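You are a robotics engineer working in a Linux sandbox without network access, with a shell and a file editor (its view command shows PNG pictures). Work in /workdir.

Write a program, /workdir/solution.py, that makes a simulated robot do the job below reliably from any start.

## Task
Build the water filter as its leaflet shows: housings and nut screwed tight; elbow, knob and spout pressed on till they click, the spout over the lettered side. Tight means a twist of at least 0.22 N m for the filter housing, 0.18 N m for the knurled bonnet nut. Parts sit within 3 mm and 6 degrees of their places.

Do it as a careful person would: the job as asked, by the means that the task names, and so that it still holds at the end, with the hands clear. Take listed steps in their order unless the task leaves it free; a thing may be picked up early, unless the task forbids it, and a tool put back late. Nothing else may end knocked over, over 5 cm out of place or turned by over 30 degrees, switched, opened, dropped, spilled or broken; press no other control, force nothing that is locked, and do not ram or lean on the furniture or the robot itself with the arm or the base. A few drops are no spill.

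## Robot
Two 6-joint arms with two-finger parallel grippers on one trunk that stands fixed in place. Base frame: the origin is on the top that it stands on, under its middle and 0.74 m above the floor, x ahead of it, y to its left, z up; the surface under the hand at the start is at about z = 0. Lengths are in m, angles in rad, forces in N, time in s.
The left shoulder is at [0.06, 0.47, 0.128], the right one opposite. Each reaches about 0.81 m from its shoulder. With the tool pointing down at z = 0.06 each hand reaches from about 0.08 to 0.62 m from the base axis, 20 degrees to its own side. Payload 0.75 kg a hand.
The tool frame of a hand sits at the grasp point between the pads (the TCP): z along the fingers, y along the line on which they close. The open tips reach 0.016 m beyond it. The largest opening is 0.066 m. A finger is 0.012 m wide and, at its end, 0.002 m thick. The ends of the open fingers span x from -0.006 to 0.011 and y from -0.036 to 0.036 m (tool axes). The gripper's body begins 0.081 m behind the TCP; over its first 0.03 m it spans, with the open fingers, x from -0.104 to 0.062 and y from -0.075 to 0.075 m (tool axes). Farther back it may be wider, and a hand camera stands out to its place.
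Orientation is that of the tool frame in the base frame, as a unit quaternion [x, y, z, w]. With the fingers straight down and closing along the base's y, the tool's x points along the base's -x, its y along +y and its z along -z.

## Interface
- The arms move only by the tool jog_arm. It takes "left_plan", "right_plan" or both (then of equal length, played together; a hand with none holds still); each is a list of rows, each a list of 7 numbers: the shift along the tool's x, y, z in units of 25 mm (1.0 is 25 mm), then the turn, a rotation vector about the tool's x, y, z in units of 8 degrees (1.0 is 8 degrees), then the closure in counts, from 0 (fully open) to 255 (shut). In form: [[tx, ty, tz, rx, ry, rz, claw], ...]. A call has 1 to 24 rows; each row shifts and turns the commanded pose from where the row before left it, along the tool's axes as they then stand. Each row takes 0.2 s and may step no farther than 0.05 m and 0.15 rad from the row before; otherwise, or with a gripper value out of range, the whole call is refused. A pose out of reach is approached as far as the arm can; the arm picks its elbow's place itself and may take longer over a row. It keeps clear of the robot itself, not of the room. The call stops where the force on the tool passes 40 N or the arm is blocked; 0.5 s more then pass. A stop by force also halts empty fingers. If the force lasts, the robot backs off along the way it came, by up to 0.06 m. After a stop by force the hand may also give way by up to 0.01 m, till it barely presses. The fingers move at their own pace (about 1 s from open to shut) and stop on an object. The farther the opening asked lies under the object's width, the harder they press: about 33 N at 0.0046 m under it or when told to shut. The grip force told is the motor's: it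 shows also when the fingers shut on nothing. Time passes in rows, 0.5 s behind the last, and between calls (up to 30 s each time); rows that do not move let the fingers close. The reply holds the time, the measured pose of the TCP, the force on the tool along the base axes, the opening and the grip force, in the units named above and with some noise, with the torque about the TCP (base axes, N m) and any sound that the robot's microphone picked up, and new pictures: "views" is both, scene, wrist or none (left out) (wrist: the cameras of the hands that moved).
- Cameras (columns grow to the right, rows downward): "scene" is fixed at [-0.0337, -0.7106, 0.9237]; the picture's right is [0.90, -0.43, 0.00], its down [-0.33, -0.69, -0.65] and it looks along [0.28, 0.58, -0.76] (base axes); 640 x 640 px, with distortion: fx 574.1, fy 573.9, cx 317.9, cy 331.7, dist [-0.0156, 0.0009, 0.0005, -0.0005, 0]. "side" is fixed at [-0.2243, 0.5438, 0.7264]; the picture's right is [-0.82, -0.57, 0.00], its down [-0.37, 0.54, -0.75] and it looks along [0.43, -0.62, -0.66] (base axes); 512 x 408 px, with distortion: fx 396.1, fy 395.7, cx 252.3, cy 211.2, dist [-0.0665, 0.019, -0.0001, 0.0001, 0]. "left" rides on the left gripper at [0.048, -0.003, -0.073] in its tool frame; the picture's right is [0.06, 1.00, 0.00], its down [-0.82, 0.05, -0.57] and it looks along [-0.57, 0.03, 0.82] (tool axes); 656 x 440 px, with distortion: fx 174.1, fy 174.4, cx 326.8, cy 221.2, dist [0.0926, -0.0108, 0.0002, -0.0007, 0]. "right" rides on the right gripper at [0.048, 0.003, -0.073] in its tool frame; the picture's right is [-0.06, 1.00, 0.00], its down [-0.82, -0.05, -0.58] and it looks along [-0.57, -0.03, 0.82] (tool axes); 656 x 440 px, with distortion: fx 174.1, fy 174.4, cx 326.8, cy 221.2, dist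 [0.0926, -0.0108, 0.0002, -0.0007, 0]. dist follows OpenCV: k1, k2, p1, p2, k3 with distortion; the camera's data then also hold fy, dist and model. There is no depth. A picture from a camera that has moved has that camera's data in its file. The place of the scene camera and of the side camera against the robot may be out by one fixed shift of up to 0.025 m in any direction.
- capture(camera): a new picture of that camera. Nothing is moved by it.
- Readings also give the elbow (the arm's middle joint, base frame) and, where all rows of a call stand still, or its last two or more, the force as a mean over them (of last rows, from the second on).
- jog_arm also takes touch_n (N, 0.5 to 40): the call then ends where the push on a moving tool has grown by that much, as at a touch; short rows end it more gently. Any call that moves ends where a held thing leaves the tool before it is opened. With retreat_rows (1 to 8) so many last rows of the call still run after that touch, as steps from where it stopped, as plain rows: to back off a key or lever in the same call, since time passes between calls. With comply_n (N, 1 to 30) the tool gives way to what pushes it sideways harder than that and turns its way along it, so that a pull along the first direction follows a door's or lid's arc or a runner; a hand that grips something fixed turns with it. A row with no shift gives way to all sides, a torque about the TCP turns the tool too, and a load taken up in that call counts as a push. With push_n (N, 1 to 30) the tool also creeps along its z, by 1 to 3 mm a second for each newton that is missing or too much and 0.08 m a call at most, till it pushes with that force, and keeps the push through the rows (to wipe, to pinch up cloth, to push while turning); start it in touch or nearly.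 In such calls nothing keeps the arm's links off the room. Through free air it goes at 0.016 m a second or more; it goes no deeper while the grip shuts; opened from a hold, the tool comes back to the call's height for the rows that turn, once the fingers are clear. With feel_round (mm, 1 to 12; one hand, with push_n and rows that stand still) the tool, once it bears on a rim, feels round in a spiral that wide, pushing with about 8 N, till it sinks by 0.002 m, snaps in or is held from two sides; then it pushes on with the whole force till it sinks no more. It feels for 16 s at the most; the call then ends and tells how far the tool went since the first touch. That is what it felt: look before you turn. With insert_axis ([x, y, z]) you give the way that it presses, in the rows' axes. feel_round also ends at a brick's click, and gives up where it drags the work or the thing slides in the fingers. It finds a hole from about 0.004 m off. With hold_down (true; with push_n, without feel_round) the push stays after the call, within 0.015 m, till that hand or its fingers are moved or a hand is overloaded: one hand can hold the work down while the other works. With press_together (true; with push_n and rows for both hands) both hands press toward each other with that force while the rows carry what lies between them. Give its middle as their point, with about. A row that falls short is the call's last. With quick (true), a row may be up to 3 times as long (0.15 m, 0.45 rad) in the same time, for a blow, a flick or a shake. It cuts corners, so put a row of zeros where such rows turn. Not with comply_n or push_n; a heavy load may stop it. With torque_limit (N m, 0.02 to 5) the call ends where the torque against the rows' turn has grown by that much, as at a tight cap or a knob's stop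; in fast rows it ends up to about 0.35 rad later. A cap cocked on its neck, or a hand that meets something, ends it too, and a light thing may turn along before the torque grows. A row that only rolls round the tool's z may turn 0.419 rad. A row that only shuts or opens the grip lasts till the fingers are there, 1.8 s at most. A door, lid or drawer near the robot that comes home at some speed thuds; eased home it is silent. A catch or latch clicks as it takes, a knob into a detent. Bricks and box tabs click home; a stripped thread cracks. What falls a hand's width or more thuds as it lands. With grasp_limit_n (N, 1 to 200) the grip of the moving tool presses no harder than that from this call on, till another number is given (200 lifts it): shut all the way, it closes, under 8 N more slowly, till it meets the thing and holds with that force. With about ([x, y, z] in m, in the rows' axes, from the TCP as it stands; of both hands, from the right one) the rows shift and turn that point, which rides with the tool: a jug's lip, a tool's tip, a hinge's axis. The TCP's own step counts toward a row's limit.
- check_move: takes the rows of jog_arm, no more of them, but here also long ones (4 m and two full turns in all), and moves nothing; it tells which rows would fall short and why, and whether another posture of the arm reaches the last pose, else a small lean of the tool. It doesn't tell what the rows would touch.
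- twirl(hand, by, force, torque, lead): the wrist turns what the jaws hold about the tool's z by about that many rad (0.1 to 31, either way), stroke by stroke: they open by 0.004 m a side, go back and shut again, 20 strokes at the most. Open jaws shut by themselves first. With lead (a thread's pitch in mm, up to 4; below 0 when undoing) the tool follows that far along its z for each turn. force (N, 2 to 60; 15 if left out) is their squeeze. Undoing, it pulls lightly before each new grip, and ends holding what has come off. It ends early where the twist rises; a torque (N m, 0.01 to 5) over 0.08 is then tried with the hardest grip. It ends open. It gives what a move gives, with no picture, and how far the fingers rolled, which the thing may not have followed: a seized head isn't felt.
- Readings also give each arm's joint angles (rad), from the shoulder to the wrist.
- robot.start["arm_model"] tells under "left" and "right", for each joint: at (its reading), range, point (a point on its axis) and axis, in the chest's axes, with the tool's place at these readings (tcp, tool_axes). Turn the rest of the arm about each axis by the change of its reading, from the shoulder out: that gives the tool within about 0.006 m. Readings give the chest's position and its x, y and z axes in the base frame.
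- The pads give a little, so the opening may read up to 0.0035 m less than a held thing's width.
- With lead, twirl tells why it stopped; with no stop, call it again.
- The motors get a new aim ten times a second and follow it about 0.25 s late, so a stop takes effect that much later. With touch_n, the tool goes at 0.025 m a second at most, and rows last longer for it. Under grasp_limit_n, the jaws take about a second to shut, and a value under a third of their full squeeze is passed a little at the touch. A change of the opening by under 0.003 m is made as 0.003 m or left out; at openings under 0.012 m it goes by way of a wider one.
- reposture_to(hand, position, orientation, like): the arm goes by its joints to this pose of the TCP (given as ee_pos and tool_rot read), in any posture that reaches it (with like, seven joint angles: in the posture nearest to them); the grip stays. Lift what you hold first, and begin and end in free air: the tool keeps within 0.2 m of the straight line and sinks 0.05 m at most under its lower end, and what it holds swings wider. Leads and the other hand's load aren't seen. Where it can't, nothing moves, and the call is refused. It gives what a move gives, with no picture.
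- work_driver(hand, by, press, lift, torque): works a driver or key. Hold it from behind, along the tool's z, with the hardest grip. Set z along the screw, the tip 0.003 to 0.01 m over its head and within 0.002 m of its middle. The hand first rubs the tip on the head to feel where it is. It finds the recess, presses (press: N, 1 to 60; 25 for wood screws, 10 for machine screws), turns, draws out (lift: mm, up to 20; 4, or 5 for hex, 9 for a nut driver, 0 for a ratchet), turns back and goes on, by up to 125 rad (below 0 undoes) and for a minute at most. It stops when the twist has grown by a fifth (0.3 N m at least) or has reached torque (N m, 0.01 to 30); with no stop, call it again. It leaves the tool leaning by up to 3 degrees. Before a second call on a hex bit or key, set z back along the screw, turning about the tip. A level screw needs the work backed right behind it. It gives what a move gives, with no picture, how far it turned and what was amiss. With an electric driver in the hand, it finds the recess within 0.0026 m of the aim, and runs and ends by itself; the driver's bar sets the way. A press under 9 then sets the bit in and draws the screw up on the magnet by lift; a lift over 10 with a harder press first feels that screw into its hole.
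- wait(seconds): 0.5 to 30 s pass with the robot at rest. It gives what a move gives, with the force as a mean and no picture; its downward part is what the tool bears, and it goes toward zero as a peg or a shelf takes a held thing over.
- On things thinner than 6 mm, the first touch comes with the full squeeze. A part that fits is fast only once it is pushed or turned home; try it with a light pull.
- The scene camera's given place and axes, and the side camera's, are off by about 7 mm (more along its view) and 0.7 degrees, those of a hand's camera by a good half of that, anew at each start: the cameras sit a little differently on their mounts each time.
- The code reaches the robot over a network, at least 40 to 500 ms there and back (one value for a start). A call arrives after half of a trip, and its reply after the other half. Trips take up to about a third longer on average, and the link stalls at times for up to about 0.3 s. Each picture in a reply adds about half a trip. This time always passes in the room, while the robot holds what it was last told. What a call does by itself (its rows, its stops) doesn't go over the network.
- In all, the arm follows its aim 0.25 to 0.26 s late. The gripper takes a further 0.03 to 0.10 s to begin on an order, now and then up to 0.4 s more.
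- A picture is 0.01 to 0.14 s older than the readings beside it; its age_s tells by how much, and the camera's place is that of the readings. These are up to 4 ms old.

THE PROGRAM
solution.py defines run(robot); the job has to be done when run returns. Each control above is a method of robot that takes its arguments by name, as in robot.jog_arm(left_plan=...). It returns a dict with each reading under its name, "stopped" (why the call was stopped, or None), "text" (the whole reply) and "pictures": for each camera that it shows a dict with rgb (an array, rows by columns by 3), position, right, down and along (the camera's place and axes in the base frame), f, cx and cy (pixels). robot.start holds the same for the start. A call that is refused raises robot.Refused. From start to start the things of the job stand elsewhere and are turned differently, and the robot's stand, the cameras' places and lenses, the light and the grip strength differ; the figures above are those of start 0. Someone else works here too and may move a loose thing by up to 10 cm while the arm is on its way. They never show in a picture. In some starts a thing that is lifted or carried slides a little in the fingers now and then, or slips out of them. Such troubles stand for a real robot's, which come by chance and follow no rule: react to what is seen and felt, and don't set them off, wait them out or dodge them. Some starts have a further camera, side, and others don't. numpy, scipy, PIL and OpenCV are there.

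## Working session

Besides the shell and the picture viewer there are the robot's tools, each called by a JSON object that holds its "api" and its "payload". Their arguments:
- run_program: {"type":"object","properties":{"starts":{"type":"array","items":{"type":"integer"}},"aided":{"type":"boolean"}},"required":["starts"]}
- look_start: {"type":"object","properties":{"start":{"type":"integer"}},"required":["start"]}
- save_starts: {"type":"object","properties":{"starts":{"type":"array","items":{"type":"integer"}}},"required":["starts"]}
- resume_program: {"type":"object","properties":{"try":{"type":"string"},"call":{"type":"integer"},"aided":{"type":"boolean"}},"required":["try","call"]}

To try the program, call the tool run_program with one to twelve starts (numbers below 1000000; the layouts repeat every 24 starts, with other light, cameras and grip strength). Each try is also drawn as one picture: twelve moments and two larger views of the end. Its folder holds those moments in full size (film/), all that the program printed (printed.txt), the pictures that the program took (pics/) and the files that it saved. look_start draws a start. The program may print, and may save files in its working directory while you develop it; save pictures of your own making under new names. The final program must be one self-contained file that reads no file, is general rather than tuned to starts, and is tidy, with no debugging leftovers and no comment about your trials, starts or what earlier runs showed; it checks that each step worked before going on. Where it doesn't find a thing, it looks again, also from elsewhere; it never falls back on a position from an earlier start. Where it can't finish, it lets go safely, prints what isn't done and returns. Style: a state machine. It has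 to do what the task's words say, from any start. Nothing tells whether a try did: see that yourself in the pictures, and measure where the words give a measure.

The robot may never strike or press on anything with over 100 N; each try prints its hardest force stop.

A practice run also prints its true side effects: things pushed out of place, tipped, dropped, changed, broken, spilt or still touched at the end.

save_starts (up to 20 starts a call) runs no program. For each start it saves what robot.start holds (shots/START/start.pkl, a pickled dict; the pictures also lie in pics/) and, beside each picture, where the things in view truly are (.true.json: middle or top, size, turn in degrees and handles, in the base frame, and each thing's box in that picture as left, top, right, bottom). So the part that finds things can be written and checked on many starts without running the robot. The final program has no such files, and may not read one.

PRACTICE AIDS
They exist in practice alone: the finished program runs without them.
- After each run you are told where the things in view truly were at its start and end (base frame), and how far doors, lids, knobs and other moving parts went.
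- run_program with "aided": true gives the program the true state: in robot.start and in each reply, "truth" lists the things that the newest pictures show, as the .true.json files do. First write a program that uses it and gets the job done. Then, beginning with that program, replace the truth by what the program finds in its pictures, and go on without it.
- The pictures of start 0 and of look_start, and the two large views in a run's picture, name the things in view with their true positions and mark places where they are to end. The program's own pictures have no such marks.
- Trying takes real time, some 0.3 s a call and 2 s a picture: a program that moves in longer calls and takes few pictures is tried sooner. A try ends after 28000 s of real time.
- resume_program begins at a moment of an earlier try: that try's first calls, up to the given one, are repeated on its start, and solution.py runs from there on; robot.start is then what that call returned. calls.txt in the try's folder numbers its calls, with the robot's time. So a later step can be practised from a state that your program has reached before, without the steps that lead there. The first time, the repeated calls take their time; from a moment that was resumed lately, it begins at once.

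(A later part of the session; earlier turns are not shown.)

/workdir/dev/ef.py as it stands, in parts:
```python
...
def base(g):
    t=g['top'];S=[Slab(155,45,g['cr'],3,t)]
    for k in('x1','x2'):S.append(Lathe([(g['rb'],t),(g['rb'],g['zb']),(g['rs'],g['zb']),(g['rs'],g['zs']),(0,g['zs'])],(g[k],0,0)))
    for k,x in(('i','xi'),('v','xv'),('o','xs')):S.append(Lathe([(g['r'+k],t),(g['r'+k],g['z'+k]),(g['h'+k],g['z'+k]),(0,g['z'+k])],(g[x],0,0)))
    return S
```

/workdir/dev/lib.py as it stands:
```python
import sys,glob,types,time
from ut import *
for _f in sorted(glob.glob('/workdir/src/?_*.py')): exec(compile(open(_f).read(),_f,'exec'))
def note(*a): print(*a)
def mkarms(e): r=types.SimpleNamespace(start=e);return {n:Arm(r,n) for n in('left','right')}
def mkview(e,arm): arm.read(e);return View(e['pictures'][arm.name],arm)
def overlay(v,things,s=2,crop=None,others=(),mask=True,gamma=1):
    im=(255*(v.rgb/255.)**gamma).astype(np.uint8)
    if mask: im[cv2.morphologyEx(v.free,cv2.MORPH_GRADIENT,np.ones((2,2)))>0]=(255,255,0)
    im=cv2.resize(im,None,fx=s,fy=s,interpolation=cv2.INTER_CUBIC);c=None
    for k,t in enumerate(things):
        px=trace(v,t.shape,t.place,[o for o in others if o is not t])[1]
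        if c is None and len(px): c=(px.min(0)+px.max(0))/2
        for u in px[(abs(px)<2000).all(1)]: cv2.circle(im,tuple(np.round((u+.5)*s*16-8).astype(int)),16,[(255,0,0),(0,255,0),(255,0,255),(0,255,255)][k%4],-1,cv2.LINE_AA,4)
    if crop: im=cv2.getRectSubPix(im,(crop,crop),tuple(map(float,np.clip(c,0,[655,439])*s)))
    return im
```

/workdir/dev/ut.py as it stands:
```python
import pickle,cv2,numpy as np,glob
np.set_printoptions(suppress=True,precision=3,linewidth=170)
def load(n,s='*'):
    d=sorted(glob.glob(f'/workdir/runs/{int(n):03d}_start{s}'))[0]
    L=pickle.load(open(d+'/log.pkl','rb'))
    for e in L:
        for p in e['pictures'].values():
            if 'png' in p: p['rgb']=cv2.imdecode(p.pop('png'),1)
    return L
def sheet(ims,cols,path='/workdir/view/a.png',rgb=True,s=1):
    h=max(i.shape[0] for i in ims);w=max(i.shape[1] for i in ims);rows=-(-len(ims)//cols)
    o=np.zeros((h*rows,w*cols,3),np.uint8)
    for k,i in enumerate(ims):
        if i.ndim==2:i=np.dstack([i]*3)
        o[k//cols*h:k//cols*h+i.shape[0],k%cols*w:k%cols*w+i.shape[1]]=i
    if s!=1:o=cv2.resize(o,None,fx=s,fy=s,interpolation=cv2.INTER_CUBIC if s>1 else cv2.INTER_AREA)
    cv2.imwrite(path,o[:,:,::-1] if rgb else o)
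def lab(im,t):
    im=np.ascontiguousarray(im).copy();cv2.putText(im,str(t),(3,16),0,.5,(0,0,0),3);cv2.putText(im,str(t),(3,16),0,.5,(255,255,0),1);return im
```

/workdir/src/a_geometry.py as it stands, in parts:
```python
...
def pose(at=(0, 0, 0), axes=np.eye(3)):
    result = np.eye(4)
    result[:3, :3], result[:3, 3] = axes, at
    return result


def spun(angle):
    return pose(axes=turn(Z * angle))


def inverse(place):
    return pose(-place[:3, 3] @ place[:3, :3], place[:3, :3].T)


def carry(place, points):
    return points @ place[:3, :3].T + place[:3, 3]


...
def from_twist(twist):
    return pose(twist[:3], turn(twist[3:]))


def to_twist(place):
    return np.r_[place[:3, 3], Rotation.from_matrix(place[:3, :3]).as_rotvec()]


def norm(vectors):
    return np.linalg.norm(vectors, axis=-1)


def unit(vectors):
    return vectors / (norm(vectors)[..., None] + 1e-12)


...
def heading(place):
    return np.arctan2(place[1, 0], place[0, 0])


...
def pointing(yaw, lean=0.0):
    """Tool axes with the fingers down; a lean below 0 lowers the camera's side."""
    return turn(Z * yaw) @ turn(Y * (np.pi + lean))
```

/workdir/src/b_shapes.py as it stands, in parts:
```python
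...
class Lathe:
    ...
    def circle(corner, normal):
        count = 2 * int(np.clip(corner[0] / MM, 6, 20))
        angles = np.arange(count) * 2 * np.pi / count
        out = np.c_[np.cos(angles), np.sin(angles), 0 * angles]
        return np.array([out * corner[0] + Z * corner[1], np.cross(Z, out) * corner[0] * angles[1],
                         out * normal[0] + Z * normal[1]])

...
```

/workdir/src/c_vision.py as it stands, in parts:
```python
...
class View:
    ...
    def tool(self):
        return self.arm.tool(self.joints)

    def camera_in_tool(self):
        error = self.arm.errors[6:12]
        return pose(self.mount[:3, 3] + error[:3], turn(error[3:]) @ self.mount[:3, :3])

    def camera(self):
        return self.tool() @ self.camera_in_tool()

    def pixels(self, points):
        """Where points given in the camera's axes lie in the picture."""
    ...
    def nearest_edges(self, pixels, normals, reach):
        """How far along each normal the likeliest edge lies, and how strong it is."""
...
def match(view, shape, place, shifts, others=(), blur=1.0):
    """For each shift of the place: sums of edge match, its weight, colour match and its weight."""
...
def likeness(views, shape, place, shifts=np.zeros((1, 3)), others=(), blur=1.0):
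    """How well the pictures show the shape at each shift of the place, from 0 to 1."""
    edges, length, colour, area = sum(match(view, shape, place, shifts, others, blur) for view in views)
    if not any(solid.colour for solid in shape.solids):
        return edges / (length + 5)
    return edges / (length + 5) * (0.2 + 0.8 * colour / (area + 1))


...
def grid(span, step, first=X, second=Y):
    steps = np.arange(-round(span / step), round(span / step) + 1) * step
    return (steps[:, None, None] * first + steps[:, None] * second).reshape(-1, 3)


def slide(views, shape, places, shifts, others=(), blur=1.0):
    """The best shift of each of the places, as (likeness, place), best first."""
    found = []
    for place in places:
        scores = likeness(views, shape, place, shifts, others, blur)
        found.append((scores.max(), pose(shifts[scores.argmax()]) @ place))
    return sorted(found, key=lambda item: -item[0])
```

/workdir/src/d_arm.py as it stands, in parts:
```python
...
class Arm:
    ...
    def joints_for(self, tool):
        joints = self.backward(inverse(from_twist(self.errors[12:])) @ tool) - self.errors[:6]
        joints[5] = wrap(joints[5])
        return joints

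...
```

View /workdir/view/a.png

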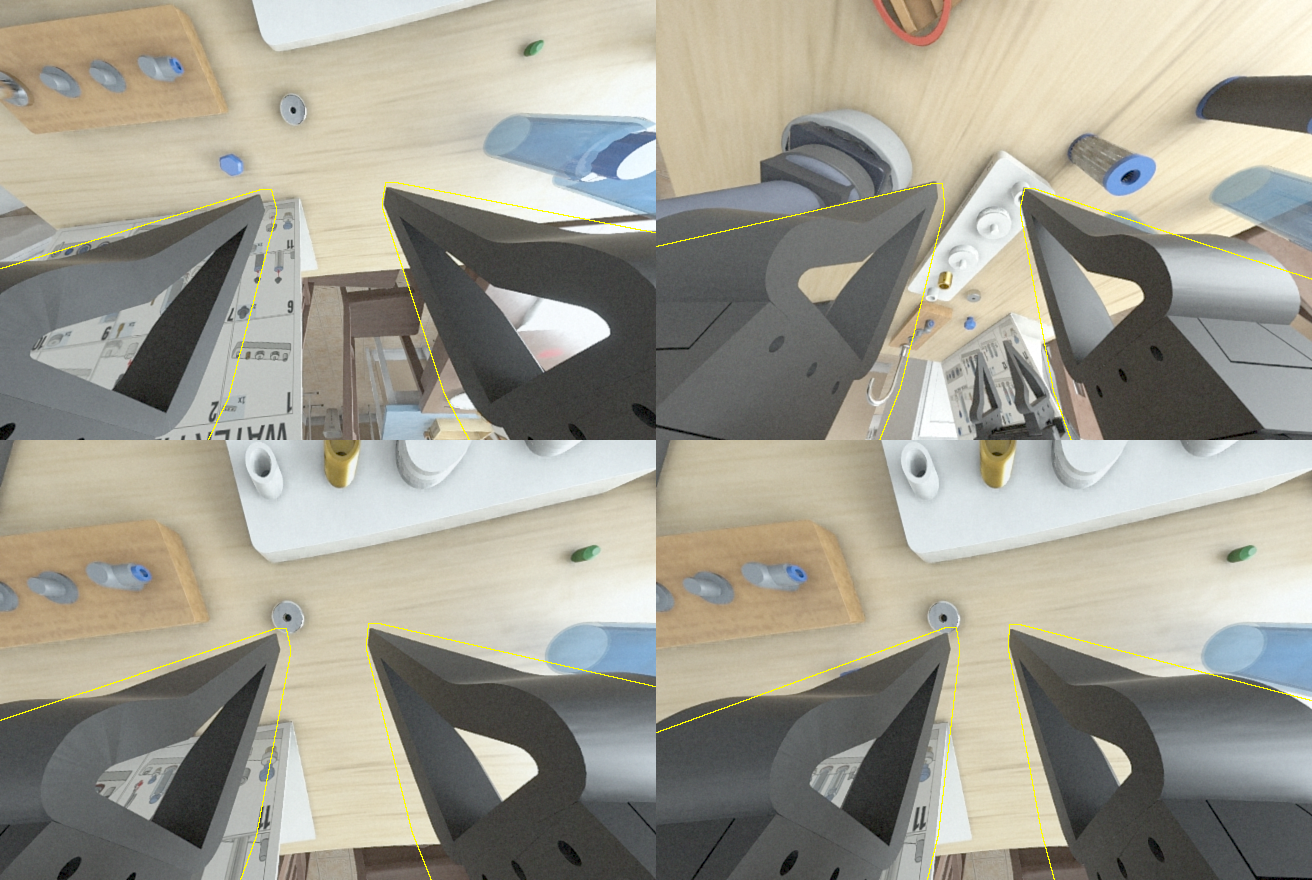

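```bash
cd /workdir/src; cat > e_calibration.py <<'E'
# ------------------------------------------------------------- calibration


@dataclass
class Sighting:
    """Where one view has the base, in the camera's axes, and how surely."""

    view: View
    seen: np.ndarray
    sureness: np.ndarray

    def misfit(self, place):
        return self.sureness @ to_twist(inverse(self.view.camera() @ self.seen) @ place)


def sight_base(view, guesses, span):
    """Finds the base near one of the guessed places in one view, or gives None."""
    shape, best, sighting = SHAPES["base"], 0.3, None
    for _, place in slide([view], shape, guesses, grid(span, 5 * MM), blur=2.0)[:3]:
        place, information = fit([view], shape, place, (30, 30, 20, 4, 4, 8), frame=place,
                                 reaches=(8, 6, 4, 3, 2, 2))
        score = likeness([view], shape, place)[0]
        if score > best and match(view, shape, place, np.zeros((1, 3)))[1, 0] > 80:
            values, vectors = np.linalg.eigh((information + information.T) / 2)
            best = score
            sighting = Sighting(view, inverse(view.camera()) @ place, (vectors * np.sqrt(abs(values))).T)
    view.score = best  #D
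    return sighting


def calibrate(arms, sightings, base):
    """Sets the arms' errors so that all sightings agree; gives the place of the base."""

    def placed(values):
        for index, arm in enumerate(arms):
            arm.errors = values[3:].reshape(len(arms), -1)[index] * ERROR_SPREAD
        return pose([values[0], values[1], 0]) @ spun(values[2])

    def misfits(values):
        place = placed(values)
        each = [sighting.misfit(place) for sighting in sightings]
        return np.concatenate([values[3:]] + [e / np.sqrt(np.sqrt(1 + e @ e / 16)) for e in each])

    start = np.concatenate([base[:2, 3], [heading(base)]] + [arm.errors / ERROR_SPREAD for arm in arms])
    return placed(least_squares(misfits, start, x_scale="jac", max_nfev=25).x)
E
cd ../dev; cat > t2.py <<'E'
from lib import *
out={}
for st in(0,24,48,72):
    L=load(5,st);A=mkarms(L[0]);base=pose([.171,-.049,0])@spun(-89*DEG);S=[];t=time.time()
    for i in range(2,68):
        for n in A:
            if n in L[i]['pictures']:
                v=mkview(L[i],A[n]);s=sight_base(v,[base@spun(a*DEG) for a in(-6,-3,0,3,6)],.04);v.maps={}
                if s: s.i=i;S.append(s)
                else: print('miss',i,end=';')
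    t1=time.time();base=calibrate(list(A.values()),S,base)
    print(st,'t',round(t1-t),round(time.time()-t1),'base',to_twist(base)*1e3,'score',np.percentile([s.view.score for s in S],[0,10,50,100]),'chi',np.percentile([norm(s.misfit(base)) for s in S],[10,50,90,100]))
    for a in A.values(): print(a.name,np.round(a.errors*1e3,1))
    out[st]=({n:a.errors for n,a in A.items()},base)
    full={n:a.errors.copy() for n,a in A.items()};rng=np.random.default_rng(0);E=[]
    for k in range(3):
        sub=[]
        for a in A.values(): c=[s for s in S if s.view.arm is a];sub+=[c[j] for j in rng.choice(len(c),8,replace=False)]
        b=calibrate(list(A.values()),sub,base);row=[]
        for n,a in A.items():
            q=a.joints_for(pose([.3,.3*a.side,.02],pointing(0)));T1=inverse(b)@a.tool(q);e=a.errors;a.errors=full[n];row+=[*(to_twist(inverse(inverse(base)@a.tool(q))@T1)*1e3),*((e-full[n])[6:9]*1e3)]
        print('   ',np.round(row,1))
pickle.dump(out,open('cal5.pkl','wb'))
E
export OMP_NUM_THREADS=1 OPENBLAS_NUM_THREADS=1; python t2.py
```

```text
miss 26;miss 33;miss 34;miss 35;miss 36;miss 37;miss 38;miss 39;miss 63;miss 64;miss 66;0 t 17 5 base [  174.249   -48.537     0.        0.        0.    -1549.774] score [0.311 0.433 0.535 0.711] chi [ 1.203  2.105 11.352 27.531]
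left [-12.6  -3.2  -6.6  28.4 -11.9 -37.3   1.4   1.6  -2.1  -2.   -9.1  -1.   -0.2  -0.5  -1.2   1.2   3.5  -0.1]
right [ -9.7 -11.    1.8  22.   -1.6  52.2   1.1   1.5   5.4  -9.6   1.    0.3   0.2   0.5   0.6   0.9   5.5   0.1]
    [-0.5  0.3 -0.5  1.6  1.7 -0.9 -0.5 -0.6  1.1 -0.1 -0.6  0.7 -0.7 -2.  -0.2 -0.3 -0.  -0.8]
    [-1.1 -1.5 -1.5 -1.3  3.3 -0.9  0.1 -0.   2.7 -0.2 -0.4  0.9 -1.2  0.4  0.6 -0.2  0.3 -0.9]
    [ 0.  -0.5 -1.  -1.6  0.9 -0.7 -0.5  0.1  0.4 -0.  -0.4 -0.6  0.6 -4.5  0.1  0.5 -0.3  0.1]
miss 24;miss 26;miss 33;miss 34;miss 35;miss 36;miss 37;miss 38;miss 39;miss 63;miss 64;24 t 15 4 base [  174.09    -48.282     0.        0.        0.    -1550.238] score [0.306 0.396 0.514 0.663] chi [ 1.04   1.869 11.206 29.878]
left [-12.9  -6.   -3.8  29.4 -12.8 -32.3  -0.8  -0.5   0.5  -4.1  -3.   -0.3  -0.2  -0.7  -2.3   0.5   3.3  -0.1]
right [-9.1 -9.2  3.  21.8 -4.1 66.7  4.4 -0.  -3.9 -0.6  6.5  1.   0.2  0.7 -0.5  1.7  4.4  0.1]
    [-0.8 -0.4 -1.   2.   0.4 -0.8 -0.8 -0.3  1.7  0.5 -0.9  1.1 -2.3 -2.7 -0.9 -1.9 -0.5 -1.1]
    [-0.9 -0.3 -1.4  1.8  2.7  0.  -0.6 -0.5  1.8 -0.7 -0.1  0.6 -2.   0.2  0.8 -0.3  0.2  0. ]
    [-1.1  0.4  0.2  1.1 -1.2 -0.9 -0.6 -0.4 -0.5  0.  -0.1 -0.1 -0.2 -0.5  2.  -1.2  0.8  0.3]
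miss 26;miss 33;miss 34;miss 35;miss 36;miss 37;miss 38;miss 39;miss 63;miss 64;miss 66;48 t 15 6 base [  174.344   -48.01      0.        0.        0.    -1550.125] score [0.345 0.431 0.517 0.655] chi [ 1.043  2.351  8.832 20.656]
left [-12.3  -6.9  -5.3  30.8  -9.3 -27.8   2.2  -4.5  -2.3  -7.5  -3.7   0.7  -0.3  -1.1  -2.7   4.2   4.9  -0.1]
right [-10.2  -9.4   1.8  21.2  -3.1  53.2  -0.   -1.4   4.4   2.2  -1.6   1.1   0.3   1.1   0.6   2.4   2.9   0.1]
    [ 1.5 -1.1  0.5 -1.4  5.3 -0.4  0.2 -0.8  0.8 -0.1 -0.6  0.1 -1.  -2.4  0.2 -0.2 -0.1 -0.4]
    [-2.5 -1.  -0.6 -1.8  9.7 -1.5  1.3 -1.7  2.1  0.2 -0.6  0.6 -1.  -0.   1.1 -0.2  0.2 -0.6]
    [-0.7  0.4 -1.4  0.9  0.8 -0.4  0.  -0.1  1.1 -0.1 -0.6 -0.7 -2.7 -5.   0.7 -0.5 -0.6  0.3]
miss 26;miss 33;miss 34;miss 35;miss 36;miss 37;miss 38;miss 39;miss 46;miss 54;miss 64;72 t 14 6 base [  174.583   -48.642     0.        0.        0.    -1551.416] score [0.364 0.421 0.509 0.651] chi [ 1.153  2.546  9.903 33.643]
left [-13.4 -11.9  -2.1  31.4 -12.9 -36.9  -3.7  -0.2  10.2  -2.1   4.5  -0.5  -0.3  -0.9  -2.3  -0.    7.3  -0.1]
right [-10.7  -9.2   1.5  20.7  -2.2  58.9  -3.1   1.2   5.1   5.3  -0.8   0.4   0.3   0.9   0.7   2.7   3.    0.1]
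    [ 0.4 -0.3 -2.4 -1.  -3.4  3.1 -0.2  0.3  1.2  0.1 -0.6  1.  -1.8 -1.3  0.2 -0.3 -0.1 -1.3]
    [-1.4  0.3 -1.9 -4.1  0.6 -1.   0.7  0.4  1.1 -0.1 -0.3  1.3  1.4 -0.  -0.4  0.4  0.1 -1.3]
    [-0.8  0.1  1.3 -1.4 -0.6 -2.9 -0.1 -1.5 -1.4  0.1 -0.4  0.2 -0.9 -1.9 -0.1  0.2 -0.3 -0.6]
```

```bash
cd /workdir/dev; cat > t3.py <<'E'
from lib import *
cal=pickle.load(open('cal5.pkl','rb'));V=[];k=0
for st in(0,24,48,72):
    L=load(5,st);A=mkarms(L[0])
    for n,a in A.items():
        a.errors=cal[st][0][n];vs=[mkview(e,a) for e in L if n in e['pictures']]
        op=[v for v in vs if v.gap>.0655];m=op[0];m.lab=np.median([v.lab for v in op[::2]],axis=0);m.rgb=np.median([v.rgb for v in op[::2]],axis=0).astype(np.uint8)
        for v in [m]+[v for v in vs if .005<v.gap<.0655]: v.k=k;V.append(v)
        k+=1
print([v.gap for v in V[:4]])
P=np.array([(6,2,16),(15,21,-25),(6,0,16),(-6,0,16),(-6,0,16),(-23,3,-40)],float)
def pts(P,gap):
    o=[];t=[]
    for s in(-1,1):
        for (a,b),n in zip(P.reshape(3,2,3),(14,3,14)):
            u=((np.arange(n)+1)/(n+1))[:,None];o.append((a+u*(b-a)+[0,gap*500,0])*[1,s,1]);t.append(np.tile((b-a)*[1,s,1],(n,1)))
    return np.vstack(o)*MM,np.vstack(t)*MM
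x=np.zeros(18+48)
def px(x,v,d=0):
    p,t=pts(P+x[:18].reshape(6,3),v.gap);return v.pixels(carry(inverse(from_twist(x[18+6*v.k:24+6*v.k]*1e-3)@v.camera_in_tool()),p+t*d))
for R in(8,5,3,2,2):
    M=[]
    for v in V:
        u=px(x,v);n=unit(px(x,v,.01)-u)[:,::-1]*[-1,1];o,s=v.nearest_edges(u,n,R);M.append((u+o[:,None]*n,n,s/(s+5)))
    def f(x): return np.concatenate([((px(x,v)-m)*n).sum(1)*w/.5 for v,(m,n,w) in zip(V,M)]+[x[:18]/5,x[18:]/np.tile([.7,.7,.8,3,3,10],8)])
    x=least_squares(f,x,loss='soft_l1',max_nfev=8).x;r=f(x)[:-66];print(R,np.percentile(abs(r)*.5,[50,90,99]))
print(np.round(P+x[:18].reshape(6,3),2));print(np.round(x[18:].reshape(8,6),1))
ims=[]
for v in V[:4]:
    im=cv2.resize(v.rgb,None,fx=3,fy=3,interpolation=cv2.INTER_CUBIC)
    for u in px(x,v):cv2.circle(im,tuple(np.round((u+.5)*3*16-8).astype(int)),20,(255,0,0),-1,cv2.LINE_AA,4)
    ims.append(im[500:900,600:1360])
sheet(ims,2)
E
python t3.py
```

```text
[0.066, 0.049, 0.0331, 0.0161]
8 [0.258 1.796 4.89 ]
5 [0.151 0.412 1.089]
3 [0.139 0.367 0.776]
2 [0.135 0.363 0.71 ]
2 [0.139 0.376 0.767]
[[  7.61   1.66  17.03]
 [ 15.91  19.78 -24.27]
 [  5.56  -0.18  16.84]
 [ -5.19   0.13  13.03]
 [ -2.15   0.08  14.49]
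 [-22.4    5.75 -40.65]]
[[  0.1   0.1  -0.2   2.6  -0.1  -6.7]
 [  0.   -0.2  -1.5  -1.1   0.6  -9.2]
 [  0.2  -0.2   0.8  -2.4   1.   -5.6]
 [  0.1  -0.4   1.   -0.6   1.1   5.8]
 [  0.    0.9   0.3   4.8   1.7   3.1]
 [ -0.4   0.2  -0.9   5.2  -0.8  -1.2]
 [  0.   -0.7   1.6  -4.6  -4.7 -11.7]
 [ -0.4  -0.   -1.2   1.7  -0.7   2. ]]
```

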